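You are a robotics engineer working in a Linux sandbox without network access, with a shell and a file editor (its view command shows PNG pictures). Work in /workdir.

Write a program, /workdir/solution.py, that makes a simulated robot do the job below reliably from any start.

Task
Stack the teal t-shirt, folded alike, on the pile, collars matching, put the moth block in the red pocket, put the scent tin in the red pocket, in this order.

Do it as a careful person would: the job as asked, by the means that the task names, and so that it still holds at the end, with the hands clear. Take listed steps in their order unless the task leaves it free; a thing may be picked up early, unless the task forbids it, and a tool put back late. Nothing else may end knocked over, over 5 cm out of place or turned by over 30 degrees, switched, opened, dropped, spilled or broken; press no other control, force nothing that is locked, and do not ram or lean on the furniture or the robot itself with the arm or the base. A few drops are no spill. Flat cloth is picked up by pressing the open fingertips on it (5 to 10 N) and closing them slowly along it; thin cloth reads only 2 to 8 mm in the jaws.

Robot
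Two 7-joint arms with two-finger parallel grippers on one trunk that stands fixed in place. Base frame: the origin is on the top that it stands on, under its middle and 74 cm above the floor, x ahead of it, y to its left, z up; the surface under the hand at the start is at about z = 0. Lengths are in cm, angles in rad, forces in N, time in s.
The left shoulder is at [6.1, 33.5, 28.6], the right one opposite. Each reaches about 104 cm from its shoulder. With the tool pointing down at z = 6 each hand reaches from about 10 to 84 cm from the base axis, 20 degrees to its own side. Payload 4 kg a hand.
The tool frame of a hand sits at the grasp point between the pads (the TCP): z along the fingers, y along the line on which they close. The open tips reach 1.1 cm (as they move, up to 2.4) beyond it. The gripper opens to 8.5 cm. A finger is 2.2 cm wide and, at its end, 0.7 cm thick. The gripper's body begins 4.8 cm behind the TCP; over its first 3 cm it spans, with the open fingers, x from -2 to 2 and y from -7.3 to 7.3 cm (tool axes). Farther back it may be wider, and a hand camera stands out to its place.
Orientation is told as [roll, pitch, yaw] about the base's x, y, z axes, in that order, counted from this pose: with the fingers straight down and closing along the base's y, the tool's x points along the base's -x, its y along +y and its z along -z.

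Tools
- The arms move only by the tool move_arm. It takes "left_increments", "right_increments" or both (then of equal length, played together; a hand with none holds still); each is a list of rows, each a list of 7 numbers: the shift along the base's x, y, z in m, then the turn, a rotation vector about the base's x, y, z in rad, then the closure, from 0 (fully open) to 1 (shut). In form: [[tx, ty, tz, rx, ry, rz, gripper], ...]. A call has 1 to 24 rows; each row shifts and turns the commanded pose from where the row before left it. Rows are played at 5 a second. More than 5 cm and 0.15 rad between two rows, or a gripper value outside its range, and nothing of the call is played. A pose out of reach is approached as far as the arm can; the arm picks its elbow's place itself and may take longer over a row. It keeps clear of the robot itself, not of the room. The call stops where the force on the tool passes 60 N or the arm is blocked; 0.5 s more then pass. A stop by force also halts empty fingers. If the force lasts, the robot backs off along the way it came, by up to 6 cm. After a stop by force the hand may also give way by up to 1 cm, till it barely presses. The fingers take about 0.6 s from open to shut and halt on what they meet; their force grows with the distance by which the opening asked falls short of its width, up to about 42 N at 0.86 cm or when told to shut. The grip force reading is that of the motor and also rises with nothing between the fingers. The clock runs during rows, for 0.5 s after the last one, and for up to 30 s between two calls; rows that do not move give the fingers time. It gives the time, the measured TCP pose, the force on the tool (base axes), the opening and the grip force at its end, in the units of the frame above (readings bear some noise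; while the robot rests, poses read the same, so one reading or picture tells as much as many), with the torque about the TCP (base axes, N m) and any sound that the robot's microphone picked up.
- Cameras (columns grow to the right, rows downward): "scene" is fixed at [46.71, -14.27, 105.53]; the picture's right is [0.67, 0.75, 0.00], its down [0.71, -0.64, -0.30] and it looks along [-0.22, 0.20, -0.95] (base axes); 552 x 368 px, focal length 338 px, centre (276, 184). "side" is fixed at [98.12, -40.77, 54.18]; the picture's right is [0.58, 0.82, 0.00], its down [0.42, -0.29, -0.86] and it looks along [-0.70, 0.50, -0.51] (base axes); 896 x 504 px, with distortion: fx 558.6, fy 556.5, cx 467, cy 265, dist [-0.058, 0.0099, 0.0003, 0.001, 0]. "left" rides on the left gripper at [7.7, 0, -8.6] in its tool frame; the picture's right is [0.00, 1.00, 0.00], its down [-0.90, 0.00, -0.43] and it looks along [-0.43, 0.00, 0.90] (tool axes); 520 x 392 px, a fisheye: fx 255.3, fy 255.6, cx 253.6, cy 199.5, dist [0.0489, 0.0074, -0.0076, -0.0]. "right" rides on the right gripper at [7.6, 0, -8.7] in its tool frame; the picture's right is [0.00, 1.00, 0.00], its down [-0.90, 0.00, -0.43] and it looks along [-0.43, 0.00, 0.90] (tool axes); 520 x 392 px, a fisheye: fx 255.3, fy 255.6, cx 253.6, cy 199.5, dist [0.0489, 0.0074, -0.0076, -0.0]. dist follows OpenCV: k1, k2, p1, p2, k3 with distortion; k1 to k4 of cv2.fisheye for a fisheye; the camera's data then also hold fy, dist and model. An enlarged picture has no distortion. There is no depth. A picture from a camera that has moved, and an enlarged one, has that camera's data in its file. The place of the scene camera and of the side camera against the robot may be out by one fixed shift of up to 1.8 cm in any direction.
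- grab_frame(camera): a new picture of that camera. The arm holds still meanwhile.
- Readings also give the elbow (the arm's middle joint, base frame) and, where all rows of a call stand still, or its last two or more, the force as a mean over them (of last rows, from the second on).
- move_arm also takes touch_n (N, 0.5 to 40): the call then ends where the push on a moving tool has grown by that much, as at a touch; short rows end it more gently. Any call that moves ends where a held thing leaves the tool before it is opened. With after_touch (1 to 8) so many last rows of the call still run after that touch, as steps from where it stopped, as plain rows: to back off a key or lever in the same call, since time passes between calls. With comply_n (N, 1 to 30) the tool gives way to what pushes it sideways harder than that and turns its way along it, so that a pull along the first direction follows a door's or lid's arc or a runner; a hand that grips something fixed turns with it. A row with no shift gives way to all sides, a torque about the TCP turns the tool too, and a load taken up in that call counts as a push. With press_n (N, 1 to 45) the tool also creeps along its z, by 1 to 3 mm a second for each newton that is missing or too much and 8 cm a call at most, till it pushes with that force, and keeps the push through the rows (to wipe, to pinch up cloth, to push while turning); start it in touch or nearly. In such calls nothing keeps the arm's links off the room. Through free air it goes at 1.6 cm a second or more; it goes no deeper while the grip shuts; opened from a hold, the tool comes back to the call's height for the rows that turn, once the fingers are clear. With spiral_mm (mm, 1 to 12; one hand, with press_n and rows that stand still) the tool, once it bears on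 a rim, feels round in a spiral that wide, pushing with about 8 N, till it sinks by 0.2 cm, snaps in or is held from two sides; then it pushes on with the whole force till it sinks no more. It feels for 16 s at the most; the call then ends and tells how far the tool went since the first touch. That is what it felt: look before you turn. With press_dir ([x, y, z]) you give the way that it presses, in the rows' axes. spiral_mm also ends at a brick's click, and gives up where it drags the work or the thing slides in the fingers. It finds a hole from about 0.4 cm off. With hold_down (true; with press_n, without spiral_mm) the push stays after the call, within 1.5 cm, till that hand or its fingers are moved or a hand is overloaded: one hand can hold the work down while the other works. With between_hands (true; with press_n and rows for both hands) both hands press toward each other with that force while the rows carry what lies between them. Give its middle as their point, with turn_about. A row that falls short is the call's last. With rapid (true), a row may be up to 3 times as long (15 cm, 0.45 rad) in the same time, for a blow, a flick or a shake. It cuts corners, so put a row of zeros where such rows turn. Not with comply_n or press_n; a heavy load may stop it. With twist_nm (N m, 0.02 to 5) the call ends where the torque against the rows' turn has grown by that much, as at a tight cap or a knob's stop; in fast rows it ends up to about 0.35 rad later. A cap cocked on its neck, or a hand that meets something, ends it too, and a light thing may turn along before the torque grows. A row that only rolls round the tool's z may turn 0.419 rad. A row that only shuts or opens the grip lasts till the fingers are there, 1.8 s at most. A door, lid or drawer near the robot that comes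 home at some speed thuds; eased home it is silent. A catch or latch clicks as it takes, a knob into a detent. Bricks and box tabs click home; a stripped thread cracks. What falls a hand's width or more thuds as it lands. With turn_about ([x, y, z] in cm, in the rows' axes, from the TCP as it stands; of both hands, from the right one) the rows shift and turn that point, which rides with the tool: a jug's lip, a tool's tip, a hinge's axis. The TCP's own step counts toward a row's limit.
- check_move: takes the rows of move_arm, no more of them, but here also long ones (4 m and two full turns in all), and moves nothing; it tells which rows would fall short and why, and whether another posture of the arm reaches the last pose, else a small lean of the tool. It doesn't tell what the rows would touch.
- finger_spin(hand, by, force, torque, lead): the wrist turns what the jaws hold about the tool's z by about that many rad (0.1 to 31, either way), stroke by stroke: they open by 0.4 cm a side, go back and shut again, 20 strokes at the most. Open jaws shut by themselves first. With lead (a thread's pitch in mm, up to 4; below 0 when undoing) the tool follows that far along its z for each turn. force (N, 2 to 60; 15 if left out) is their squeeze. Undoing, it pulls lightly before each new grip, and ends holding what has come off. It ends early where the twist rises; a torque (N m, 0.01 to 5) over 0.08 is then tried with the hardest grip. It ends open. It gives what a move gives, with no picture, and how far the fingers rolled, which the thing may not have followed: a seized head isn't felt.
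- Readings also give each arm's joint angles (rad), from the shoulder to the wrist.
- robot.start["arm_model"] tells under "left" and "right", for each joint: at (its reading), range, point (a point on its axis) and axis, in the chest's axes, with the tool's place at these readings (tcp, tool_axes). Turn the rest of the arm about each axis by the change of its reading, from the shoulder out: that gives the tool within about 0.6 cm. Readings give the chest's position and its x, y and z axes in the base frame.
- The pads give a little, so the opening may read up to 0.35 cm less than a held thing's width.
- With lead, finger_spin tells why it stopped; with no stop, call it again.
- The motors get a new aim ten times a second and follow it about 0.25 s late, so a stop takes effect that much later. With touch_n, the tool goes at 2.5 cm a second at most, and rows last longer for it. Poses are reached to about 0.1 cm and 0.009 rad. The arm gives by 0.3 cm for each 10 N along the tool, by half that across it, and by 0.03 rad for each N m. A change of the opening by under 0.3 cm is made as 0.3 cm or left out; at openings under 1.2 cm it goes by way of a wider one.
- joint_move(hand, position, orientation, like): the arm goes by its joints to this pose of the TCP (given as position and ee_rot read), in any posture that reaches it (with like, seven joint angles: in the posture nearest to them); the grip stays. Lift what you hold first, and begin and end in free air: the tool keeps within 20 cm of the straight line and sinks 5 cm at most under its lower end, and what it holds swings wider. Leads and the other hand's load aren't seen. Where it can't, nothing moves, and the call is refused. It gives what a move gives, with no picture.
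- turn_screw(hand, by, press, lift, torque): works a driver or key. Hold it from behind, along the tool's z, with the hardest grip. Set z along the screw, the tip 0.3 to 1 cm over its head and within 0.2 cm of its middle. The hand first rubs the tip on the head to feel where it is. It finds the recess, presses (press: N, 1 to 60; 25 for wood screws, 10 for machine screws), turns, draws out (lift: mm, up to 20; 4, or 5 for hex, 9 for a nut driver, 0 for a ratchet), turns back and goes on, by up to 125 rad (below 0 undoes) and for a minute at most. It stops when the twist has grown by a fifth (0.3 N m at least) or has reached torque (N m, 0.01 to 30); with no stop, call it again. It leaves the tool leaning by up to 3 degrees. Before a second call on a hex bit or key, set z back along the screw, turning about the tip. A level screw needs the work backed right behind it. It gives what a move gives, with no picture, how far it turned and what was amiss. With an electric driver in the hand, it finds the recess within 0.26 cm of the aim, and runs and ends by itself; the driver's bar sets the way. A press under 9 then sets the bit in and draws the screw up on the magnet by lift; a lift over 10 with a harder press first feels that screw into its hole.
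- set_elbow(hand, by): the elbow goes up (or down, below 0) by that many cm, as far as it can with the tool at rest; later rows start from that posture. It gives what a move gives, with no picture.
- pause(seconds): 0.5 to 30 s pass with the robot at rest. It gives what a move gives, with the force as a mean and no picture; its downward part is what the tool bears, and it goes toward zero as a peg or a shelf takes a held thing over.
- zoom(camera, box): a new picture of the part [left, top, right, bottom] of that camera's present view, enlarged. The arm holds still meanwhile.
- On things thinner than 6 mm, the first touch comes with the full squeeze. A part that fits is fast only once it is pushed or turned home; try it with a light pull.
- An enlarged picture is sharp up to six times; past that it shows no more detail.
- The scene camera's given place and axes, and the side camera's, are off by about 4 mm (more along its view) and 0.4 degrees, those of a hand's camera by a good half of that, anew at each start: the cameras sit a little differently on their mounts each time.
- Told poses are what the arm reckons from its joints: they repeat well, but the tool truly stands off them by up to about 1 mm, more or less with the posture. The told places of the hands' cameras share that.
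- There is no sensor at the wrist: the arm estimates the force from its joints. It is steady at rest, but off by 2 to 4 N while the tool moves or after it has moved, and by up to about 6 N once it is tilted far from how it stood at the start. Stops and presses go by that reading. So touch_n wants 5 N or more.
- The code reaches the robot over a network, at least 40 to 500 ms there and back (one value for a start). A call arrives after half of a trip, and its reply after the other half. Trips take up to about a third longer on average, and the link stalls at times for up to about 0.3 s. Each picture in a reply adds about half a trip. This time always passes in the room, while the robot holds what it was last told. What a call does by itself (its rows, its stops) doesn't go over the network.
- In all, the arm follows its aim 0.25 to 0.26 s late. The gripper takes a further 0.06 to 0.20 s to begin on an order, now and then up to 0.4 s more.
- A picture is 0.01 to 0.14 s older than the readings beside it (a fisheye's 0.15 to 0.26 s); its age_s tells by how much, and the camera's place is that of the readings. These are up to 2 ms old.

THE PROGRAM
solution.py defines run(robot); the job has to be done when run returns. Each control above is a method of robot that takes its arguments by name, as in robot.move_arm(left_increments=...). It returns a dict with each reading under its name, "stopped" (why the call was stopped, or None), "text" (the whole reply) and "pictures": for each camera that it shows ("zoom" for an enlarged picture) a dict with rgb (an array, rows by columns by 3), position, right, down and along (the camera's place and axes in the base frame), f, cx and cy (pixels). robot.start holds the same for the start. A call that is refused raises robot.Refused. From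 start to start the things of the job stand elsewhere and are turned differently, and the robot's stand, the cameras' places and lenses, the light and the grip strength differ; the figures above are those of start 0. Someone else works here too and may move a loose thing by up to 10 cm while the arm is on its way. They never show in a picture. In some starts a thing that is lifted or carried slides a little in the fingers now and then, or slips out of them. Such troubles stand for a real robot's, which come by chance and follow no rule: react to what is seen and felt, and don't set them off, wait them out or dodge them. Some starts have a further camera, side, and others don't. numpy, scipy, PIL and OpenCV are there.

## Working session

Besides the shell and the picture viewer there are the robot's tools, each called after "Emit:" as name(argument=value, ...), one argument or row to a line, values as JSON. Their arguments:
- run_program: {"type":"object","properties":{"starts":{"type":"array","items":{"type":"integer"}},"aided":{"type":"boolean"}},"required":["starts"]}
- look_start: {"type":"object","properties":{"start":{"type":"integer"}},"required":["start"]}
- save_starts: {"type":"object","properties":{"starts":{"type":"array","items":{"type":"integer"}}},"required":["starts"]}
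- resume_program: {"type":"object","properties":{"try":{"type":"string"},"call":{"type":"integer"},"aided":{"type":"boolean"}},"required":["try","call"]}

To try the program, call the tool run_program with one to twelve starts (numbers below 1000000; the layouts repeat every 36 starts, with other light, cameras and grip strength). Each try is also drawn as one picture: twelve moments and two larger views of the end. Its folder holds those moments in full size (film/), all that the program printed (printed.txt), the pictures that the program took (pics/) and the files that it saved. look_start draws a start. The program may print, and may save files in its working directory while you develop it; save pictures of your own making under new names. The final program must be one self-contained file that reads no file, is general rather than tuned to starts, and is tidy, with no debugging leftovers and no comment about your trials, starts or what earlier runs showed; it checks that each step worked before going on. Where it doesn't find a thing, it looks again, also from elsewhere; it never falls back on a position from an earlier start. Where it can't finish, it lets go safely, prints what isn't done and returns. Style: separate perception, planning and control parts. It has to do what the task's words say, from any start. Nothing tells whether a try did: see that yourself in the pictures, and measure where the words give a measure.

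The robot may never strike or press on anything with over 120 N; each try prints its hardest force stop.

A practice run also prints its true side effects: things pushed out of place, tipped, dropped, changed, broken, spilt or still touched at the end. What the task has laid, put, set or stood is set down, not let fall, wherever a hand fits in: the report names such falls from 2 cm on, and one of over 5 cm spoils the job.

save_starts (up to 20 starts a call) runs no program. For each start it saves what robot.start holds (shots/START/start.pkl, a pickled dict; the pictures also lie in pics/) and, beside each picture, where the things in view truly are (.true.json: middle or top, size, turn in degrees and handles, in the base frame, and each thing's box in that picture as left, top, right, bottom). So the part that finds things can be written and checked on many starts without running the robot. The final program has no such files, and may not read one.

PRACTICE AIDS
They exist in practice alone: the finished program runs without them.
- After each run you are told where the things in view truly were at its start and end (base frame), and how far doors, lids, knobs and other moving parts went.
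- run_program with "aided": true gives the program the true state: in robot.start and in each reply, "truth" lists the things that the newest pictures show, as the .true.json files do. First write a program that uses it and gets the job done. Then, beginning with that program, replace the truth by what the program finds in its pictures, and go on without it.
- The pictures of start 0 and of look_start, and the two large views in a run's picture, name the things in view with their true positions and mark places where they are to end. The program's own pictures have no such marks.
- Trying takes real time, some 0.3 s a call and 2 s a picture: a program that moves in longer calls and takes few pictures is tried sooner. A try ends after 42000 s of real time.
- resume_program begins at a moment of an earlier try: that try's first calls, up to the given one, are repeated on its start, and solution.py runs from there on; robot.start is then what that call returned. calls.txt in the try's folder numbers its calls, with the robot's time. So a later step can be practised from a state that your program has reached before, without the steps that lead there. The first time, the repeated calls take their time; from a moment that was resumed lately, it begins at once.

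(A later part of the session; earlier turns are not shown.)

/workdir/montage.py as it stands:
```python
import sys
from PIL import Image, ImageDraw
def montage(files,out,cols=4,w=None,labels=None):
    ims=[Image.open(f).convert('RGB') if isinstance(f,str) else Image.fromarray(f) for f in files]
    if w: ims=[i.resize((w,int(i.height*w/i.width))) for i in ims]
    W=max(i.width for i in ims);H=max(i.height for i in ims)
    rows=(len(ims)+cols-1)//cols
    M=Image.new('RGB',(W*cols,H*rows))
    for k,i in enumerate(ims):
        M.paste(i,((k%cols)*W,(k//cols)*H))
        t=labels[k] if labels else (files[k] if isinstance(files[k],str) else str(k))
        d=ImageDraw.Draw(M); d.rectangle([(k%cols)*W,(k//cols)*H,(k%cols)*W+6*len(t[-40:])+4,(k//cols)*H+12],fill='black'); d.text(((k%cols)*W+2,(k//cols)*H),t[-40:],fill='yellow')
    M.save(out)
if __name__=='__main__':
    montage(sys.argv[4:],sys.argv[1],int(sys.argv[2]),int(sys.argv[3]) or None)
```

View /workdir/tmp/m.png

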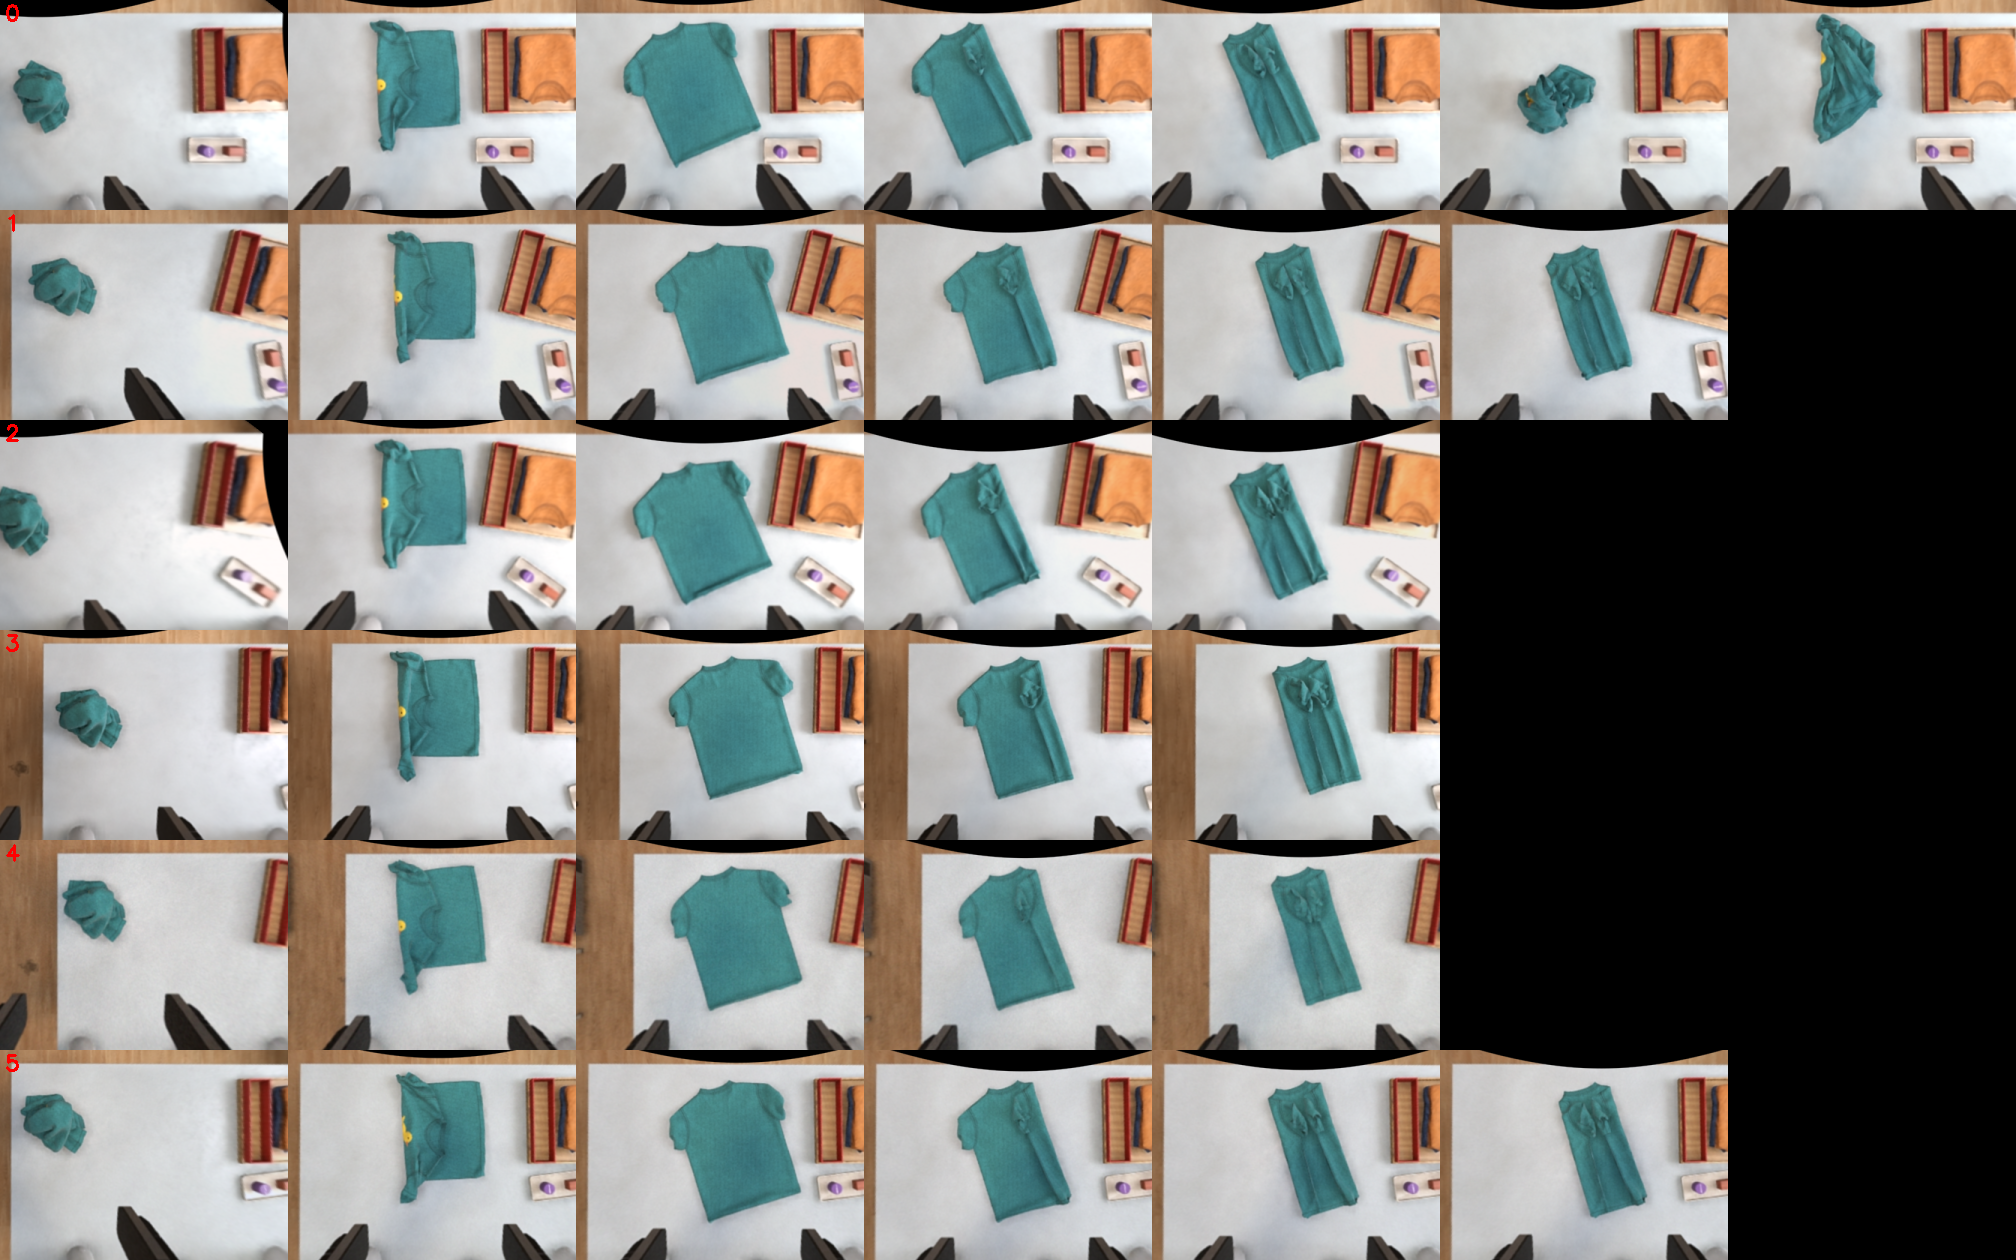

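View /workdir/tmp/m2.png

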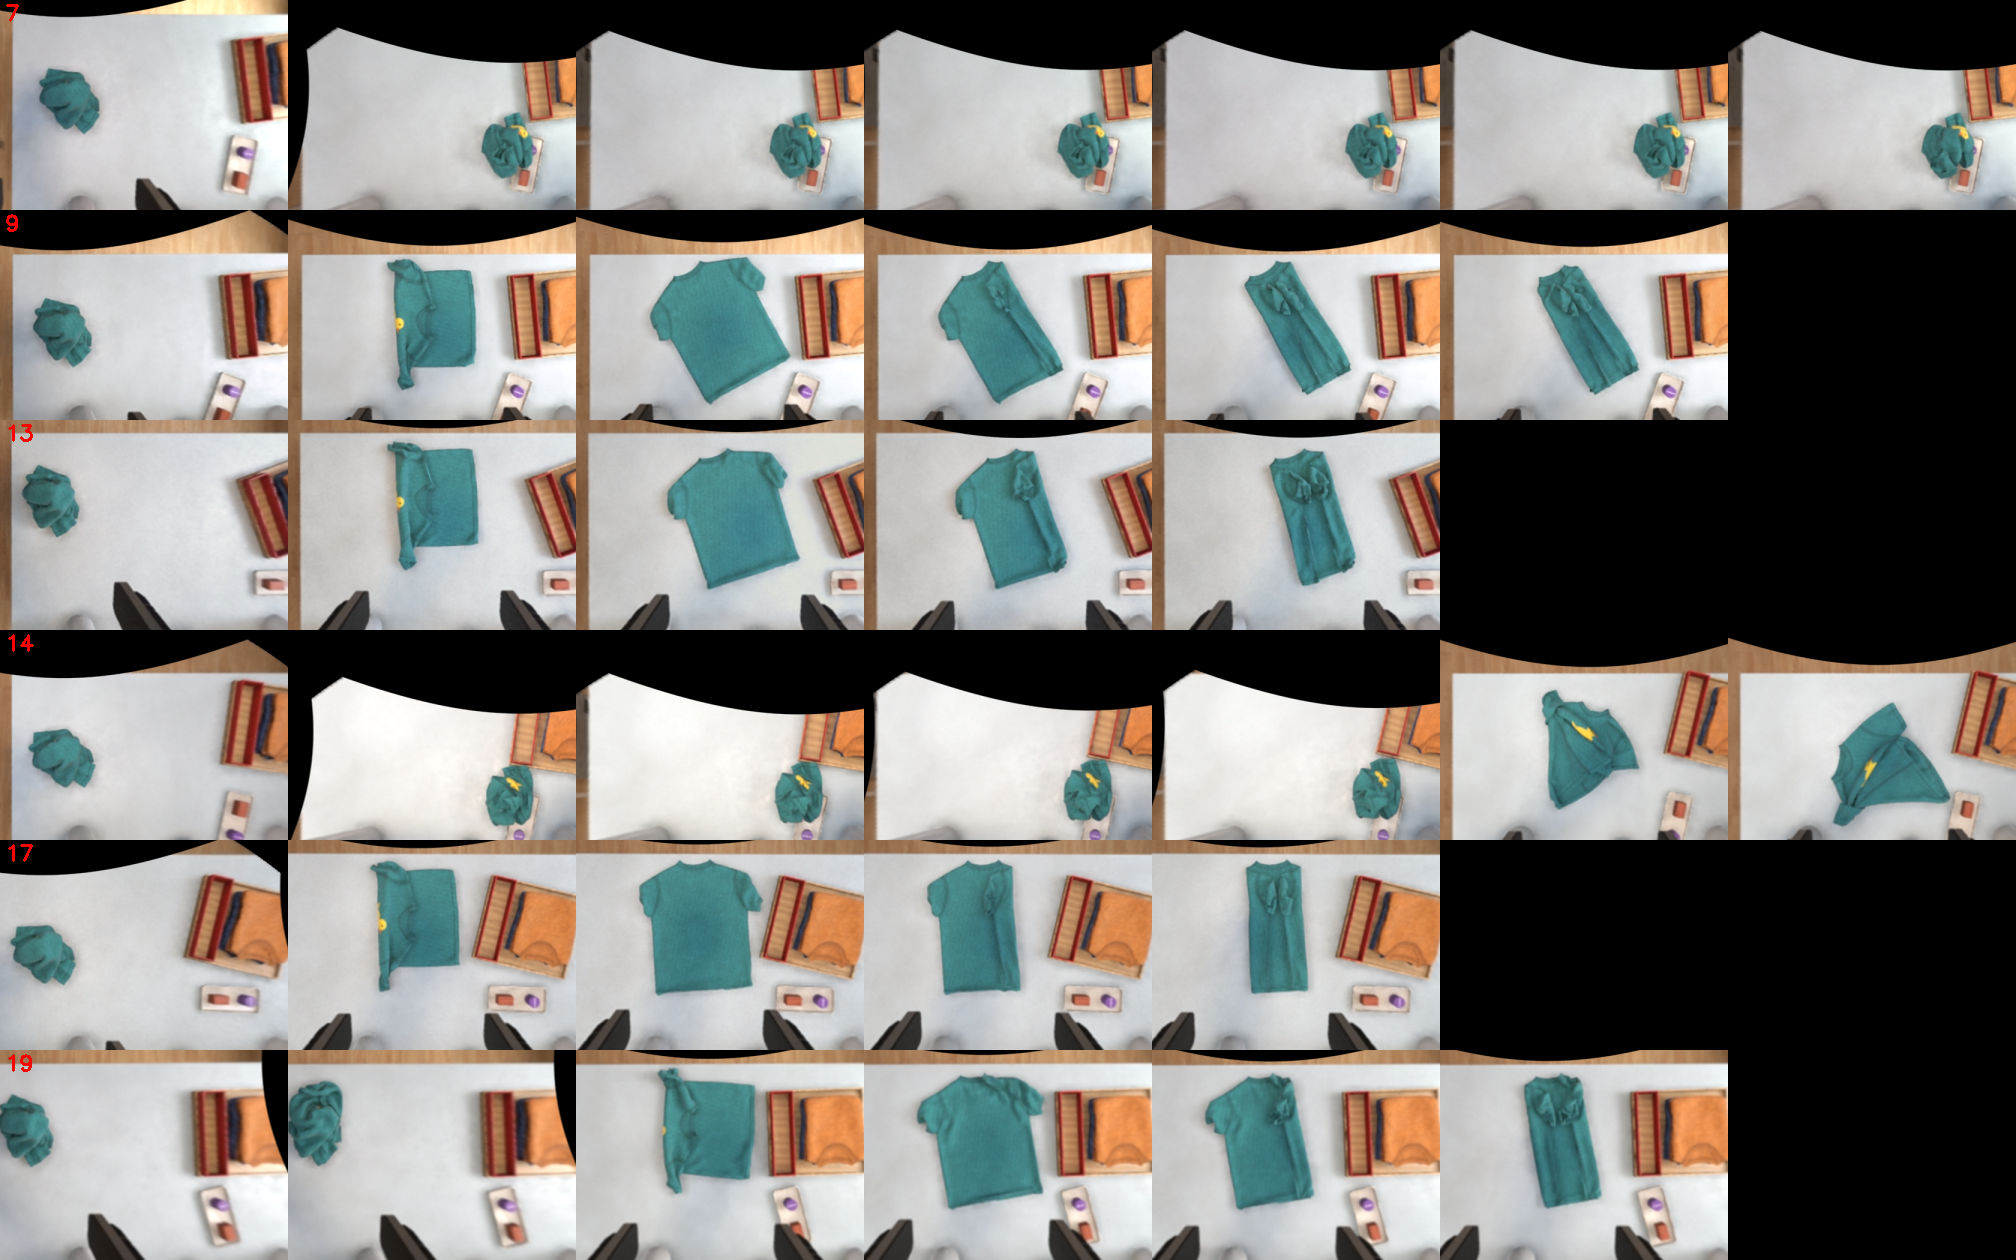

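```bash
cd /workdir; for s in 7 14 19; do echo == $s; grep -v grab_frame runs/005_start$s/log.txt | sed -n '12,32p' | cut -c1-330; done
```

```text
== 7
#17 [160s] pinch<take_cloth<shake_out move_arm real 26 sim 2.2   | l [50.5 42.4 3.1] w 4.03 g 0.1 F [0.5 -0.3 -0.4] q [-0.2 0.7 -0.0 1.8 0.1 0.6 1.2] | r [33.6 31.6 3.1] w 4.0 g 0.1 F [-0.5 -0.2 -2.7] q [1.2 1.2 0.2 0.6 -0.2 1.3 -2.1]
#18 [633s] pinch<take_cloth<shake_out move_arm real 472 sim 7.7   | l [50.6 42.4 2.8] w 0.9 g 3.9 F [-2.0 -0.2 6.5] q [-0.2 0.7 -0.1 1.8 0.1 0.6 1.2] | r [33.8 31.9 2.6] w 0.7 g 2.8 F [0.7 -0.7 7.4] q [1.2 1.2 0.2 0.6 -0.2 1.3 -2.2]
#19 [854s] carry<shake_out move_arm real 221 sim 4.2 STOP stopped in row 17 (left hand): the held thing left the tool; the commanded pose is now the measured one  | l [66.1 -11.3 37.7] w 0.0 g 18.6 F [1.8 0.2 -1.6] q [0.6 0.8 -0.2 0.6 0.2 1.3 0.9] | r [24.8 -12.3 37.6] w 0.32 g 22.2 F [0.5 -1.7 -1.0] q [1.1 -0.1 0.3 1.7 0.0 1.5 
    ! stopped in row 17 (left hand): the held thing left the tool; the commanded pose is now the measured one
#20 [1537s] let_go<_run_code<_run_module_as_main move_arm real 684 sim 14.3 STOP stopped in row 7 (right hand): the force on the tool changed by as much as was asked; the commanded pose now lies on the row's line, as far along as the tool got  | r [24.8 -12.2 5.2] w 0.32 g 23.2 F [1.1 -1.4 3.6] q [1.0 0.5 0.2 2.4 -0.3 0.3 -2.1]
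    ! stopped in row 7 (right hand): the force on the tool changed by as much as was asked; the commanded pose now lies on the row's line, as far along as the tool got
#21 [1654s] let_go<_run_code<_run_module_as_main move_arm real 117 sim 1.9   | l [66.1 -11.3 37.7] w 4.96 g 0.0 F [1.5 0.2 -1.1] q [0.6 0.8 -0.2 0.6 0.2 1.3 0.9] | r [24.8 -12.3 5.3] w 5.06 g 0.1 F [0.3 -0.1 0.7] q [1.0 0.5 0.2 2.4 -0.3 0.3 -2.1]
#22 [1706s] rise<let_go<_run_code move_arm real 52 sim 1.3   | r [24.8 -12.3 18.2] w 5.06 g 0.0 F [0.1 -0.9 -3.1] q [1.1 0.1 0.4 2.2 -0.1 0.8 -2.3]
#23 [1768s] swing<look_down<see_shirt joint_move real 63 sim 8.2   | r [32.7 -36.0 38.4] w 5.06 g 0.2 F [-0.8 -0.1 -2.8] q [-0.3 -0.2 -0.1 1.8 -0.0 1.4 0.2]
#24 [1773s] look_down<see_shirt<_see_shirt move_arm real 5 sim 1.4   | l [66.1 -11.3 38.7] w 8.51 g 0.0 F [2.0 0.6 -0.7] q [0.6 0.8 -0.2 0.5 0.2 1.3 0.9]
#25 [1784s] swing<look_down<see_shirt joint_move real 11 sim 3.3   | l [36.8 36.8 46.4] w 8.51 g 0.0 F [1.7 -0.7 -2.0] q [-0.0 -0.1 0.1 1.4 -0.0 1.7 0.1]
#27 [1801s] swing<look_down<see_shirt joint_move real 15 sim 5.3   | l [21.8 -15.6 46.4] w 8.51 g 0.0 F [2.8 -0.9 0.2] q [1.4 0.5 0.3 0.7 -0.0 1.9 -1.2]
SHIRT 2 None None
#29 [1816s] swing<take_cloth<shake_out joint_move real 12 sim 3.8   | l [30.8 -8.3 20.4] w 8.51 g 0.0 F [1.0 0.7 -2.0] q [1.0 0.5 0.0 1.5 -0.0 1.1 -0.4]
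#30 joint_move ['swing', 'take_cloth', 'shake_out'] REFUSED it found no way there; nothing moved
#31 [1822s] swing<take_cloth<shake_out move_arm real 5 sim 2.1   | r [22.6 -19.3 20.4] w 4.03 g 0.1 F [3.1 -7.2 2.0] q [0.1 0.0 -0.6 2.2 0.0 1.0 0.0]
#32 [1827s] take_cloth<shake_out move_arm real 5 sim 1.3   | l [30.6 -8.4 12.5] w 4.03 g 0.0 F [-4.0 1.5 -1.9] q [1.0 0.6 0.0 1.7 -0.0 0.9 -0.4] | r [22.6 -19.1 12.2] w 4.03 g 0.0 F [5.4 -4.9 0.6] q [0.2 0.3 -0.6 2.4 0.2 0.7 -0.2]
#35 [1838s] let_go<_run_code<_run_module_as_main move_arm real 5 sim 2.4   | l [30.6 -8.4 12.5] w 5.57 g 0.2 F [0.6 -0.9 -1.3] q [1.0 0.6 0.0 1.7 -0.0 0.9 -0.4] | r [22.6 -19.1 12.3] w 5.57 g 0.1 F [-0.2 -2.0 -0.7] q [0.2 0.3 -0.6 2.4 0.2 0.7 -0.2]
#36 [1842s] rise<let_go<_run_code move_arm real 4 sim 1.1   | l [30.7 -8.6 18.6] w 5.57 g 0.1 F [-1.5 3.9 -2.4] q [1.0 0.5 0.0 1.6 -0.0 1.0 -0.4] | r [22.7 -19.2 18.4] w 5.57 g 0.2 F [4.0 -6.3 -1.6] q [0.1 0.1 -0.6 2.2 0.1 0.9 -0.1]
#37 [1849s] swing<look_down<see_shirt joint_move real 8 sim 2.3   | r [32.7 -36.0 38.4] w 5.57 g 0.0 F [2.1 -1.0 -1.2] q [-0.3 -0.2 -0.1 1.8 -0.1 1.4 0.2]
#38 [1854s] look_down<see_shirt<_see_shirt move_arm real 4 sim 1.4   | l [30.9 -8.6 19.6] w 8.51 g 0.0 F [1.5 -0.2 -1.0] q [1.0 0.5 0.0 1.5 -0.0 1.1 -0.4]
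== 14
#16 [617s] pinch<take_cloth<shake_out move_arm real 493 sim 8.2   | l [39.6 46.5 2.8] w 0.78 g 6.1 F [-1.2 -3.0 6.5] q [-0.5 0.6 -0.1 2.1 0.2 0.4 1.0] | r [25.8 32.3 2.7] w 0.65 g 3.8 F [1.0 0.4 7.0] q [1.3 1.2 0.1 0.8 -0.1 1.2 -2.0]
#17 [840s] carry<shake_out move_arm real 223 sim 4.4 STOP stopped in row 18 (left hand): the held thing left the tool; the commanded pose is now the measured one  | l [57.1 -11.6 37.8] w 0.0 g 25.2 F [-0.1 1.1 0.3] q [0.6 0.8 -0.5 0.5 0.4 1.6 0.8] | r [15.5 -12.2 37.8] w 0.31 g 31.2 F [-0.2 -0.7 -0.5] q [1.3 -0.2 0.1 1.8 0.0 1.5
    ! stopped in row 18 (left hand): the held thing left the tool; the commanded pose is now the measured one
#18 [1466s] let_go<_run_code<_run_module_as_main move_arm real 627 sim 13.8 STOP stopped in row 7 (right hand): the force on the tool changed by as much as was asked; the commanded pose now lies on the row's line, as far along as the tool got  | r [15.6 -12.1 6.0] w 0.31 g 30.7 F [-0.2 0.4 7.2] q [1.2 0.4 0.1 2.5 -0.2 0.3 -2.5]
    ! stopped in row 7 (right hand): the force on the tool changed by as much as was asked; the commanded pose now lies on the row's line, as far along as the tool got
#19 [1568s] let_go<_run_code<_run_module_as_main move_arm real 101 sim 1.6   | l [57.1 -11.6 37.8] w 5.05 g 0.1 F [0.3 0.9 0.6] q [0.6 0.8 -0.5 0.5 0.4 1.6 0.8] | r [15.6 -12.1 6.1] w 5.05 g 0.1 F [-1.1 0.0 2.7] q [1.3 0.4 0.1 2.5 -0.2 0.3 -2.5]
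#20 [1618s] rise<let_go<_run_code move_arm real 50 sim 1.2   | r [15.6 -12.2 18.2] w 5.05 g 0.1 F [-0.5 -1.9 0.8] q [1.4 0.0 0.2 2.3 -0.0 0.9 -2.7]
#21 [1675s] swing<look_down<see_shirt joint_move real 57 sim 9.1   | r [32.7 -36.0 38.3] w 5.05 g 0.0 F [-0.3 -0.9 0.0] q [-0.3 -0.2 -0.1 1.8 -0.0 1.4 0.2]
#22 [1680s] look_down<see_shirt<_see_shirt move_arm real 6 sim 1.3   | l [57.0 -11.6 38.8] w 8.53 g 0.1 F [0.2 0.6 -0.8] q [0.6 0.8 -0.5 0.5 0.4 1.6 0.8]
#23 [1691s] swing<look_down<see_shirt joint_move real 10 sim 3.5   | l [27.9 39.3 46.3] w 8.53 g 0.0 F [0.6 -2.0 0.5] q [-0.2 -0.3 0.1 1.6 -0.0 1.7 0.3]
#25 [1707s] swing<look_down<see_shirt joint_move real 15 sim 5.7   | l [15.2 -17.1 46.4] w 8.53 g 0.0 F [-0.4 -0.9 -0.6] q [1.5 0.5 0.2 0.7 0.0 1.9 -1.4]
SHIRT 2 None None
#27 [1732s] swing<take_cloth<shake_out joint_move real 23 sim 7.8   | l [28.2 -12.0 20.4] w 8.53 g 0.0 F [-1.9 0.2 1.3] q [1.1 0.5 -0.0 1.5 0.0 1.1 1.0]
#28 [1751s] swing<take_cloth<shake_out joint_move real 19 sim 7.3   | r [13.3 -9.8 20.4] w 5.05 g 0.1 F [-0.8 -0.8 0.7] q [0.6 0.0 -0.6 2.2 0.0 0.9 0.0]
#29 [1756s] take_cloth<shake_out move_arm real 5 sim 1.3   | l [28.2 -18.1 12.4] w 3.97 g 0.1 F [-0.9 0.9 -0.4] q [1.2 0.8 -0.0 1.3 0.0 1.0 0.9] | r [13.3 -9.8 12.4] w 4.03 g 0.0 F [-0.8 -0.4 1.0] q [0.8 0.2 -0.5 2.4 0.2 0.6 -0.2]
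#32 [1797s] pinch<take_cloth<shake_out move_arm real 36 sim 1.4   | l [29.2 -18.8 4.7] w 4.5 g 9.1 F [10.0 -3.5 18.4] q [1.1 0.9 -0.0 1.4 0.0 0.8 0.9] | r [13.3 -9.7 3.2] w 4.03 g 0.1 F [-1.4 -1.2 3.6] q [1.1 0.5 -0.2 2.5 0.5 0.2 -0.5]
#33 [1907s] let_go<_run_code<_run_module_as_main move_arm real 111 sim 1.9   | l [29.0 -18.8 4.6] w 6.11 g 0.1 F [-1.8 0.8 0.1] q [1.1 0.9 -0.0 1.4 0.0 0.8 0.9] | r [13.3 -9.8 3.2] w 5.52 g 0.0 F [-1.5 -0.9 2.8] q [1.1 0.5 -0.2 2.5 0.5 0.2 -0.5]
#34 [1962s] rise<let_go<_run_code move_arm real 55 sim 1.4   | l [28.2 -18.1 16.9] w 6.01 g 0.2 F [0.8 0.2 -2.1] q [1.1 0.7 -0.1 1.3 0.0 1.1 0.9] | r [13.4 -9.8 18.3] w 5.52 g 0.1 F [-1.4 -1.2 1.6] q [0.7 0.1 -0.6 2.3 0.1 0.8 -0.1]
#35 [2014s] swing<look_down<see_shirt joint_move real 51 sim 6.4   | r [32.7 -36.0 38.4] w 5.52 g 0.1 F [-0.7 -1.9 -0.3] q [-0.3 -0.2 -0.1 1.8 -0.0 1.4 0.2]
#36 [2018s] look_down<see_shirt<_see_shirt move_arm real 4 sim 1.3   | l [28.2 -18.1 17.9] w 8.53 g 0.0 F [0.3 0.2 -2.3] q [1.1 0.7 -0.1 1.3 0.0 1.2 0.9]
#37 [2039s] swing<look_down<see_shirt joint_move real 21 sim 7.1   | l [15.4 -14.0 46.4] w 8.53 g 0.0 F [-0.5 -0.1 -1.0] q [1.6 0.4 0.4 0.8 -0.0 1.9 -1.3]
== 19
#15 [127s] take_cloth<shake_out move_arm real 4 sim 1.6   | l [59.0 55.1 12.3] w 4.03 g 0.0 F [1.0 0.7 0.3] q [-0.3 0.8 0.2 1.3 -0.1 1.1 1.8] | r [38.2 47.9 12.0] w 4.0 g 0.1 F [1.9 -0.2 -0.9] q [1.2 1.2 0.1 0.6 -0.2 0.8 0.1]
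#18 [156s] pinch<take_cloth<shake_out move_arm real 24 sim 1.3   | l [59.1 55.1 3.2] w 4.03 g 0.6 F [-0.9 0.9 0.6] q [-0.3 0.9 0.1 1.4 -0.1 0.9 1.8] | r [38.2 47.8 3.4] w 4.0 g 0.1 F [0.8 -0.1 0.9] q [1.2 1.3 0.1 0.6 -0.2 0.7 0.1]
#19 [668s] pinch<take_cloth<shake_out move_arm real 512 sim 8.8   | l [59.0 55.2 2.9] w 0.56 g 15.9 F [-2.2 0.9 6.7] q [-0.3 0.9 0.1 1.4 -0.1 0.9 1.8] | r [38.7 48.8 2.8] w 0.76 g 2.5 F [2.3 -1.6 7.8] q [1.2 1.4 0.1 0.5 -0.2 0.7 0.0]
#20 [769s] carry<shake_out move_arm real 101 sim 1.8 STOP stopped in row 4 (right hand): the held thing left the tool; the commanded pose is now the measured one  | l [59.7 50.4 15.8] w 0.56 g 15.3 F [-0.5 0.3 0.3] q [-0.3 0.7 0.0 1.3 -0.0 1.1 1.6] | r [37.4 44.1 15.0] w 0.0 g 8.9 F [0.8 -0.3 -0.6] q [1.2 1.1 0.1 0.6 -0.1 1.0 0.
    ! stopped in row 4 (right hand): the held thing left the tool; the commanded pose is now the measured one
#21 [1017s] let_go<_run_code<_run_module_as_main move_arm real 248 sim 5.1   | l [59.7 50.5 4.5] w 0.56 g 15.6 F [0.9 0.8 2.3] q [-0.3 0.9 0.0 1.4 -0.0 0.9 1.6]
#22 [1065s] let_go<_run_code<_run_module_as_main move_arm real 48 sim 1.1   | l [59.7 50.5 4.4] w 5.04 g 0.2 F [1.0 0.6 1.5] q [-0.3 0.9 0.0 1.4 -0.0 0.9 1.6] | r [37.4 44.1 15.0] w 5.01 g 0.0 F [0.8 -1.9 0.2] q [1.2 1.1 0.1 0.6 -0.1 1.0 0.0]
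#23 [1096s] rise<let_go<_run_code move_arm real 32 sim 1.2   | l [59.6 50.4 18.4] w 5.04 g 0.1 F [-0.9 -0.1 -1.2] q [-0.3 0.7 0.0 1.2 -0.0 1.2 1.6] | r [37.4 44.0 18.1] w 5.01 g 0.0 F [0.5 -0.1 -1.1] q [1.2 1.1 0.1 0.6 -0.1 1.0 0.0]
#24 [1122s] swing<look_down<see_shirt joint_move real 26 sim 4.6   | r [32.7 -36.0 38.4] w 5.01 g 0.1 F [0.3 0.6 -0.8] q [-0.3 -0.2 -0.1 1.8 -0.0 1.4 0.2]
#25 [1127s] look_down<see_shirt<_see_shirt move_arm real 5 sim 1.2   | l [59.7 50.4 19.4] w 8.51 g 0.1 F [0.2 -0.4 -1.1] q [-0.3 0.7 0.0 1.2 -0.0 1.2 1.6]
#26 [1138s] swing<look_down<see_shirt joint_move real 11 sim 4.2   | l [43.7 51.6 46.4] w 8.51 g 0.0 F [0.1 0.4 -0.5] q [-0.6 0.2 -0.2 1.1 -0.0 1.7 0.5]
SHIRT 2 None None
#28 [1156s] swing<take_cloth<shake_out joint_move real 16 sim 5.7   | l [63.5 46.8 20.4] w 8.51 g 0.1 F [-0.3 0.9 0.8] q [-0.1 0.8 0.3 1.1 -0.2 1.3 2.1]
#29 [1169s] swing<take_cloth<shake_out joint_move real 13 sim 4.5   | r [38.6 34.2 20.0] w 5.01 g 0.0 F [1.1 1.1 -0.5] q [1.2 0.8 0.2 1.3 -0.3 0.5 0.3]
#30 [1176s] take_cloth<shake_out move_arm real 7 sim 2.2   | l [63.6 46.8 12.4] w 4.03 g 0.1 F [0.0 0.2 2.4] q [-0.1 0.8 0.3 1.2 -0.2 1.1 2.1] | r [38.6 48.1 12.1] w 4.0 g 0.1 F [1.2 1.1 0.8] q [1.2 1.2 0.2 0.6 -0.3 0.8 0.1]
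#33 [1218s] pinch<take_cloth<shake_out move_arm real 38 sim 2.1   | l [63.5 46.8 3.1] w 4.03 g 0.0 F [-0.4 0.2 0.2] q [-0.1 1.0 0.3 1.3 -0.3 0.9 2.1] | r [38.5 48.2 3.1] w 4.0 g 0.0 F [0.6 0.1 1.7] q [1.2 1.3 0.2 0.6 -0.3 0.7 0.1]
#34 [1635s] pinch<take_cloth<shake_out move_arm real 417 sim 9.2   | l [63.5 46.9 2.8] w 0.87 g 3.0 F [-1.0 0.9 7.2] q [-0.1 1.0 0.3 1.3 -0.3 0.9 2.1] | r [39.1 49.3 2.8] w 0.31 g 14.3 F [1.1 -1.9 6.7] q [1.2 1.4 0.2 0.5 -0.3 0.7 0.1]
#35 [1860s] carry<shake_out move_arm real 225 sim 5.8   | l [65.8 -5.9 37.8] w 0.48 g 20.3 F [-8.2 0.3 -0.7] q [0.4 0.8 -0.5 0.5 0.5 1.5 0.9] | r [25.1 -6.4 37.4] w 0.36 g 16.0 F [6.8 -1.7 0.1] q [1.2 0.0 0.2 1.6 0.0 1.5 0.4]
#36 [1960s] carry<shake_out move_arm real 100 sim 2.6   | l [65.5 27.3 5.4] w 0.45 g 20.0 F [-1.7 -1.3 0.1] q [-0.2 1.0 -0.5 1.2 0.5 1.0 1.1] | r [26.8 26.2 5.4] w 0.31 g 14.8 F [2.3 -0.5 -0.4] q [1.2 0.8 0.0 1.5 -0.4 0.5 0.5]
#37 [2003s] shake_out<_run_code move_arm real 43 sim 1.8   | l [66.9 27.4 12.5] w 7.0 g 0.1 F [0.7 -0.5 0.0] q [-0.1 0.9 -0.5 1.1 0.5 1.2 1.2] | r [25.3 26.3 12.2] w 7.03 g 0.0 F [1.2 0.1 -2.2] q [1.2 0.7 0.1 1.5 -0.3 0.6 0.4]
#38 [2006s] rise<look_down<see_shirt move_arm real 2 sim 0.8   | l [67.0 27.3 14.3] w 7.0 g 0.1 F [0.2 -0.2 -0.6] q [-0.1 0.9 -0.5 1.1 0.4 1.3 1.2] | r [25.2 26.3 14.2] w 7.03 g 0.0 F [-0.2 -1.0 -1.1] q [1.2 0.7 0.1 1.5 -0.3 0.7 0.4]
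```

```bash
cd /workdir; for s in 0 1 2 3 4 5 9 13 17 19; do echo == $s $(head -1 runs/005_start$s/log.txt); grep -E "(pinch<take_cloth<stack|carry<stack|unpinch<stack| stack )" runs/005_start$s/log.txt | sed -E 's/ q \[[^]]*\]//g; s/\[[0-9]+s\] //; s/move_arm real [0-9]+ //' | cut -c1-230 | grep -v "^#[0-9]* unpinch"; done
```

```text
== 0 TUNE {'cuff': (1.8, 2.4), 'sleeve': 'arm', 'slant': 0.6, 'bite': 3.0, 'tilt': 0.6, 'release': 'draw', 'hem_bite': 2.2, 'lead': 0.0}
#76 pinch<take_cloth<stack sim 1.4   | l [60.6 35.5 3.6] w 4.51 g 0.0 F [0.2 0.3 -1.1] | r [66.2 19.6 3.6] w 4.48 g 0.1 F [2.1 -0.3 -0.5]
#77 pinch<take_cloth<stack sim 1.9   | l [59.9 33.9 2.8] w 0.33 g 33.8 F [0.1 1.0 5.2] | r [64.6 20.6 3.0] w 0.11 g 25.4 F [1.6 -0.6 5.5]
#78 carry<stack sim 4.4   | l [40.6 28.1 48.3] w 0.33 g 33.4 F [-0.2 -1.2 0.9] | r [46.5 12.8 48.4] w 0.04 g 23.5 F [1.2 -0.7 -0.5]
== 1 TUNE {'cuff': (1.8, 2.4), 'sleeve': 'arm', 'slant': 0.6, 'bite': 3.0, 'tilt': 0.6, 'release': 'sweep', 'hem_bite': 2.2, 'lead': 0.0}
#77 pinch<take_cloth<stack sim 1.4   | l [57.7 24.6 3.6] w 4.48 g 0.1 F [-0.5 0.9 -1.1] | r [62.4 8.0 3.6] w 4.48 g 0.0 F [-0.5 0.6 0.5]
#78 pinch<take_cloth<stack sim 2.0   | l [56.8 23.0 2.8] w 0.32 g 24.4 F [-0.4 2.4 6.2] | r [60.6 8.6 2.9] w 0.0 g 14.7 F [2.0 -1.0 1.8]
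#90 pinch<take_cloth<stack sim 1.4   | l [56.5 23.8 3.6] w 4.51 g 0.1 F [0.8 -0.5 0.1] | r [61.7 7.7 3.4] w 4.48 g 0.0 F [1.0 -0.9 0.4]
#91 pinch<take_cloth<stack sim 2.0   | l [55.6 22.2 2.8] w 0.35 g 13.6 F [0.3 2.7 7.8] | r [60.1 8.4 2.9] w 0.26 g 11.8 F [1.8 0.1 4.9]
#92 carry<stack sim 3.4   | l [36.0 17.4 46.8] w 0.32 g 12.6 F [1.2 -0.4 -1.7] | r [41.4 0.9 47.1] w 0.26 g 11.9 F [0.7 0.5 0.5]
#93 carry<stack sim 3.5   | l [43.6 -21.8 47.5] w 0.32 g 12.1 F [0.2 0.5 -1.2] | r [39.4 -38.7 47.4] w 0.26 g 11.1 F [-0.7 0.3 1.4]
#96 carry<stack sim 3.6   | l [63.4 -26.6 25.4] w 0.32 g 12.5 F [0.7 0.2 0.1] | r [59.5 -43.9 25.5] w 0.26 g 10.5 F [-2.6 -2.0 2.3]
#98 carry<stack sim 2.9   | l [46.3 -22.6 8.8] w 0.32 g 12.4 F [0.8 0.0 -1.4] | r [42.0 -39.0 8.9] w 0.26 g 11.3 F [1.4 0.8 1.8]
== 2 TUNE {'cuff': (1.8, 2.4), 'sleeve': 'edge', 'slant': 0.6, 'bite': 2.2, 'tilt': 0.6, 'release': 'draw', 'hem_bite': 2.2, 'lead': 0.0}
#76 pinch<take_cloth<stack sim 1.3   | l [54.0 32.9 3.7] w 3.76 g 0.0 F [0.6 -2.4 -1.3] | r [60.4 16.6 4.1] w 3.69 g 0.6 F [-0.9 0.3 2.0]
#77 pinch<take_cloth<stack sim 1.9   | l [53.3 31.5 2.8] w 0.28 g 34.8 F [1.6 0.1 5.6] | r [59.0 17.1 2.9] w 0.28 g 13.2 F [0.6 -0.4 5.9]
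#78 carry<stack sim 4.4   | l [34.2 25.5 48.7] w 0.24 g 34.7 F [1.1 -1.1 -1.4] | r [40.8 8.4 48.3] w 0.28 g 13.0 F [-2.1 -0.4 -0.8]
#79 carry<stack sim 3.6   | l [44.3 -14.2 49.0] w 0.24 g 34.9 F [1.4 -1.3 -3.1] | r [41.3 -32.4 49.0] w 0.28 g 12.8 F [-2.4 0.1 -1.4]
#82 carry<stack sim 4.3   | l [64.7 -17.6 27.0] w 0.24 g 34.8 F [-0.1 -1.4 -1.0] | r [61.9 -35.9 27.2] w 0.28 g 13.4 F [-1.5 -0.8 -1.1]
#84 carry<stack sim 3.9   | l [45.4 -14.9 8.7] w 0.24 g 35.0 F [1.2 1.2 -1.1] | r [42.6 -32.4 8.8] w 0.28 g 13.5 F [-0.7 -0.1 -1.3]
== 3 TUNE {'cuff': (1.8, 2.4), 'sleeve': 'arm', 'slant': 0.0, 'bite': 2.4, 'tilt': 0.9, 'release': 'draw', 'hem_bite': 2.2, 'lead': 0.0}
#77 pinch<take_cloth<stack sim 1.1   | l [61.4 17.8 3.6] w 3.92 g 0.1 F [0.9 -0.1 2.4] | r [64.5 3.3 3.6] w 3.89 g 0.1 F [-0.6 -0.8 -1.4]
#78 pinch<take_cloth<stack sim 2.0   | l [59.8 17.3 3.1] w 0.25 g 21.6 F [1.1 -0.2 5.1] | r [63.0 3.0 2.8] w 0.25 g 26.5 F [0.6 -0.5 5.7]
#79 carry<stack sim 3.9   | l [40.0 13.6 48.9] w 0.25 g 21.5 F [-0.1 -0.8 1.9] | r [43.4 -2.0 48.7] w 0.25 g 26.7 F [-1.2 -0.5 0.7]
#80 carry<stack sim 3.5   | l [44.7 -28.8 48.6] w 0.25 g 21.3 F [-0.2 -1.8 1.4] | r [44.8 -45.3 49.1] w 0.25 g 25.7 F [-0.2 -0.7 1.1]
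#83 carry<stack sim 3.6   | l [66.0 -29.1 26.1] w 0.25 g 21.2 F [-1.0 -1.1 1.2] | r [66.4 -45.7 26.6] w 0.25 g 27.2 F [-1.1 -0.1 -0.2]
#85 carry<stack sim 3.0   | l [47.6 -28.5 8.3] w 0.25 g 21.6 F [-0.3 -1.0 2.9] | r [47.3 -46.4 8.3] w 0.25 g 26.5 F [-0.6 -1.3 1.0]
== 4 TUNE {'cuff': (1.3, 1.7), 'sleeve': 'edge', 'slant': 0.0, 'bite': 2.4, 'tilt': 0.6, 'release': 'sweep', 'hem_bite': 2.2, 'lead': 0.0}
#77 pinch<take_cloth<stack sim 1.9   | l [60.6 18.4 3.5] w 3.87 g 0.1 F [-0.1 -1.5 -0.2] | r [64.7 4.1 3.5] w 3.9 g 0.1 F [-0.7 -0.6 0.4]
#78 pinch<take_cloth<stack sim 2.2   | l [59.3 17.8 2.9] w 0.58 g 6.2 F [1.3 -0.5 6.0] | r [63.3 3.8 3.0] w 0.16 g 22.5 F [1.1 -1.7 4.7]
#79 carry<stack sim 3.9   | l [39.6 12.8 49.0] w 0.32 g 27.7 F [-0.9 -1.6 0.6] | r [44.0 -2.5 49.0] w 0.16 g 22.6 F [-0.8 0.1 0.0]
#80 carry<stack sim 4.1   | l [43.7 -35.4 48.7] w 0.32 g 27.5 F [-1.8 -1.9 -0.2] | r [41.6 -52.0 49.4] w 0.16 g 21.9 F [0.1 -0.8 -1.2]
#83 carry<stack sim 4.4   | l [64.4 -38.8 26.3] w 0.32 g 27.7 F [-1.1 -2.8 0.7] | r [62.8 -55.5 27.1] w 0.16 g 22.3 F [-1.0 0.5 0.9]
#85 carry<stack sim 3.3   | l [46.4 -36.4 8.8] w 0.32 g 27.4 F [-0.7 -2.0 2.4] | r [43.7 -52.9 8.8] w 0.16 g 22.4 F [0.4 -0.2 1.0]
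== 5 TUNE {'cuff': (1.3, 1.7), 'sleeve': 'arm', 'slant': 0.35, 'bite': 2.6, 'tilt': 0.9, 'release': 'draw', 'hem_bite': 2.2, 'lead': 0.0}
#77 pinch<take_cloth<stack sim 1.9   | l [59.2 19.8 3.6] w 4.17 g 0.1 F [-0.5 -0.4 0.2] | r [63.9 4.6 3.8] w 4.17 g 0.0 F [-0.7 1.5 0.5]
#78 pinch<take_cloth<stack sim 2.5   | l [58.2 18.7 2.8] w 0.39 g 21.8 F [-0.2 1.9 6.4] | r [62.2 4.8 3.0] w 0.0 g 20.6 F [1.8 -0.1 4.8]
#90 pinch<take_cloth<stack sim 1.9   | l [58.2 19.0 3.6] w 4.11 g 0.1 F [-1.4 -0.4 -0.8] | r [62.6 4.0 3.6] w 4.08 g 0.2 F [-0.3 1.2 0.3]
#91 pinch<take_cloth<stack sim 2.5   | l [57.1 17.8 2.9] w 0.39 g 26.6 F [-0.3 1.0 5.2] | r [61.1 4.1 3.0] w 0.81 g 4.1 F [1.8 1.5 5.0]
#92 carry<stack sim 4.1   | l [37.5 13.1 47.2] w 0.36 g 26.8 F [-2.4 -0.3 -1.6] | r [42.0 -2.2 47.1] w 0.72 g 2.9 F [0.1 2.1 0.3]
#93 carry<stack sim 4.5   | l [43.4 -31.2 47.3] w 0.36 g 26.7 F [-2.5 0.7 -2.3] | r [43.9 -47.8 47.8] w 0.72 g 2.5 F [-0.8 0.9 0.3]
#96 carry<stack sim 4.1   | l [63.6 -30.8 26.1] w 0.36 g 27.1 F [-2.0 -0.5 -1.2] | r [64.3 -47.5 26.6] w 0.72 g 2.7 F [-0.4 0.3 1.1]
#98 carry<stack sim 3.7   | l [45.2 -31.0 8.3] w 0.36 g 26.8 F [0.2 0.3 -1.2] | r [45.4 -48.5 8.2] w 0.75 g 3.8 F [-1.5 -0.5 1.4]
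== 9 TUNE {'cuff': (1.8, 2.4), 'sleeve': 'arm', 'slant': 0.6, 'bite': 3.0, 'tilt': 0.9, 'release': 'draw', 'hem_bite': 2.2, 'lead': 0.0}
#73 pinch<take_cloth<stack sim 1.9   | l [50.6 28.0 3.6] w 4.54 g 0.1 F [1.5 0.9 -1.0] | r [57.5 13.9 3.9] w 4.43 g 0.1 F [1.2 -0.1 2.1]
#74 pinch<take_cloth<stack sim 2.2   | l [49.9 26.3 2.8] w 0.32 g 33.2 F [3.0 0.9 9.2] | r [55.5 14.0 3.0] w 0.0 g 16.1 F [1.5 0.5 5.7]
#86 pinch<take_cloth<stack sim 2.3   | l [49.4 26.4 3.6] w 4.46 g 0.1 F [1.3 0.5 0.3] | r [56.0 14.0 3.5] w 4.46 g 0.0 F [-0.3 0.5 1.5]
#87 pinch<take_cloth<stack sim 2.7   | l [48.8 24.6 2.8] w 0.36 g 35.3 F [2.0 1.8 5.1] | r [54.1 14.2 3.0] w 0.25 g 27.0 F [1.5 -0.2 4.7]
#88 carry<stack sim 3.6   | l [30.2 17.0 46.9] w 0.32 g 35.9 F [0.7 0.5 -0.1] | r [36.9 4.0 47.1] w 0.25 g 27.0 F [0.7 1.7 4.3]
#89 carry<stack sim 4.3   | l [32.7 -27.1 47.4] w 0.32 g 35.6 F [1.1 2.6 -0.9] | r [33.4 -41.4 47.4] w 0.25 g 26.9 F [1.1 1.0 2.3]
#92 carry<stack sim 4.0   | l [52.7 -25.2 26.3] w 0.32 g 35.4 F [-1.2 0.4 0.7] | r [54.0 -39.8 26.3] w 0.25 g 26.8 F [0.2 1.7 2.7]
#94 carry<stack sim 3.3   | l [34.0 -26.6 8.3] w 0.32 g 35.6 F [-0.1 0.8 1.9] | r [35.0 -41.7 8.2] w 0.25 g 27.2 F [1.4 2.1 3.0]
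== 13 TUNE {'cuff': (1.8, 2.4), 'sleeve': 'edge', 'slant': 0.9, 'bite': 3.0, 'tilt': 0.6, 'release': 'draw', 'hem_bite': 2.2, 'lead': 0.0}
#74 pinch<take_cloth<stack sim 3.0   | l [60.3 19.4 3.6] w 4.48 g 0.2 F [1.2 -0.3 0.9] | r [64.1 3.4 3.7] w 4.44 g 0.1 F [1.0 -0.7 1.6]
#75 pinch<take_cloth<stack sim 2.3   | l [59.8 17.7 2.8] w 0.3 g 24.2 F [2.6 1.9 6.0] | r [62.6 4.7 2.9] w 0.18 g 21.5 F [0.0 -1.3 4.0]
#76 carry<stack sim 4.9   | l [39.8 15.3 47.5] w 0.3 g 24.2 F [-1.1 -1.7 0.3] | r [43.5 -1.5 47.5] w 0.18 g 21.2 F [2.1 -0.8 1.0]
#77 carry<stack sim 4.5   | l [38.5 -36.7 47.9] w 0.3 g 23.8 F [0.2 -2.2 1.1] | r [43.0 -52.3 48.4] w 0.18 g 21.6 F [0.6 -0.3 0.4]
#80 carry<stack sim 5.3   | l [57.3 -29.6 26.8] w 0.3 g 24.3 F [-0.2 -1.7 1.3] | r [62.7 -45.9 27.0] w 0.18 g 21.2 F [1.2 -1.0 1.0]
#82 carry<stack sim 3.7   | l [39.6 -36.8 8.8] w 0.3 g 24.5 F [-0.8 -0.5 1.5] | r [44.6 -52.0 8.8] w 0.18 g 21.1 F [1.7 0.9 0.9]
== 17 TUNE {'cuff': (1.8, 2.4), 'sleeve': 'arm', 'slant': 0.6, 'bite': 2.2, 'tilt': 0.3, 'release': 'sweep', 'hem_bite': 2.2, 'lead': 0.0}
#76 pinch<take_cloth<stack sim 3.2   | l [65.7 27.6 3.5] w 3.69 g 0.1 F [1.3 1.1 -1.0] | r [66.0 10.8 3.4] w 3.72 g 0.2 F [-0.3 -0.8 2.8]
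#77 pinch<take_cloth<stack sim 2.9   | l [64.6 26.7 2.9] w 0.27 g 36.9 F [2.1 2.5 5.8] | r [64.8 11.8 3.0] w 0.27 g 8.9 F [3.6 -0.3 4.0]
#78 carry<stack sim 4.6   | l [44.6 27.8 48.5] w 0.27 g 36.6 F [-0.5 0.4 -0.3] | r [45.0 10.3 49.0] w 0.24 g 8.2 F [1.4 1.3 -1.3]
#79 carry<stack sim 3.9   | l [38.8 -12.4 49.1] w 0.27 g 36.8 F [1.9 0.2 -0.5] | r [34.7 -29.6 49.1] w 0.24 g 8.4 F [0.1 1.2 -1.6]
#82 carry<stack sim 5.6   | l [59.5 -17.3 26.9] w 0.27 g 37.0 F [1.8 1.2 0.3] | r [55.3 -34.5 27.0] w 0.24 g 8.3 F [-0.2 -1.3 -0.1]
#84 carry<stack sim 4.3   | l [40.8 -13.6 9.1] w 0.27 g 36.9 F [1.6 0.8 0.5] | r [37.0 -29.4 9.0] w 0.24 g 8.0 F [0.8 1.1 -0.1]
== 19 TUNE {'cuff': (1.3, 1.7), 'sleeve': 'edge', 'slant': 0.35, 'bite': 2.2, 'tilt': 0.6, 'release': 'draw', 'hem_bite': 2.2, 'lead': 0.0}
#91 pinch<take_cloth<stack sim 1.3   | l [63.5 30.4 3.7] w 3.72 g 0.0 F [-0.5 0.7 0.1] | r [65.5 15.0 3.6] w 3.64 g 0.1 F [1.2 -1.3 -0.8]
#92 pinch<take_cloth<stack sim 1.9   | l [62.3 29.5 3.0] w 0.36 g 16.6 F [1.8 1.2 4.5] | r [64.1 15.6 3.0] w 0.36 g 15.1 F [2.8 -0.6 4.6]
#93 carry<stack sim 3.6   | l [42.3 27.8 48.5] w 0.36 g 16.2 F [-0.7 -0.9 -0.9] | r [44.3 12.3 48.4] w 0.36 g 15.5 F [2.2 0.2 -2.2]
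#94 carry<stack sim 3.6   | l [39.9 -15.6 48.8] w 0.36 g 16.5 F [-1.4 -1.2 -0.8] | r [40.5 -31.1 48.9] w 0.36 g 14.8 F [1.3 1.8 0.3]
#97 carry<stack sim 3.4   | l [60.4 -15.0 27.4] w 0.36 g 16.4 F [-0.2 -1.2 0.6] | r [60.9 -30.5 27.3] w 0.36 g 15.3 F [1.2 0.3 -0.4]
#99 carry<stack sim 3.0   | l [40.8 -15.3 8.8] w 0.36 g 16.7 F [-0.5 -1.8 1.7] | r [41.2 -31.4 8.8] w 0.36 g 15.3 F [0.9 1.0 0.4]
```

```bash
cd /workdir; python3 - <<'EOF'
import cv2,glob,numpy as np
rows=[]
for s in (1,2,3,4,5,9,13,17,19):
    ims=[]
    for n in ('hanging','turning','laid','stacked'):
        i=cv2.imread(f'runs/005_start{s}/{n}_side.png')
        print(s,n,None if i is None else i.shape)
EOF
python3 montage.py tmp/m.png 3 660 $(for s in 1 2 3 4; do for n in hanging turning laid; do echo runs/005_start$s/${n}_side.png; done; done)
```

```text
1 hanging (504, 896, 3)
1 turning (504, 896, 3)
1 laid (504, 896, 3)
1 stacked (504, 896, 3)
2 hanging (504, 896, 3)
2 turning (504, 896, 3)
2 laid (504, 896, 3)
2 stacked (504, 896, 3)
3 hanging (504, 896, 3)
3 turning (504, 896, 3)
3 laid (504, 896, 3)
3 stacked (504, 896, 3)
4 hanging (504, 896, 3)
4 turning (504, 896, 3)
4 laid (504, 896, 3)
4 stacked (504, 896, 3)
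5 hanging (504, 896, 3)
5 turning (504, 896, 3)
5 laid (504, 896, 3)
5 stacked (504, 896, 3)
9 hanging (504, 896, 3)
9 turning (504, 896, 3)
9 laid (504, 896, 3)
9 stacked (504, 896, 3)
13 hanging (504, 896, 3)
13 turning (504, 896, 3)
13 laid (504, 896, 3)
13 stacked (504, 896, 3)
17 hanging (504, 896, 3)
17 turning (504, 896, 3)
17 laid (504, 896, 3)
17 stacked (504, 896, 3)
19 hanging (504, 896, 3)
19 turning (504, 896, 3)
19 laid (504, 896, 3)
19 stacked (504, 896, 3)
```

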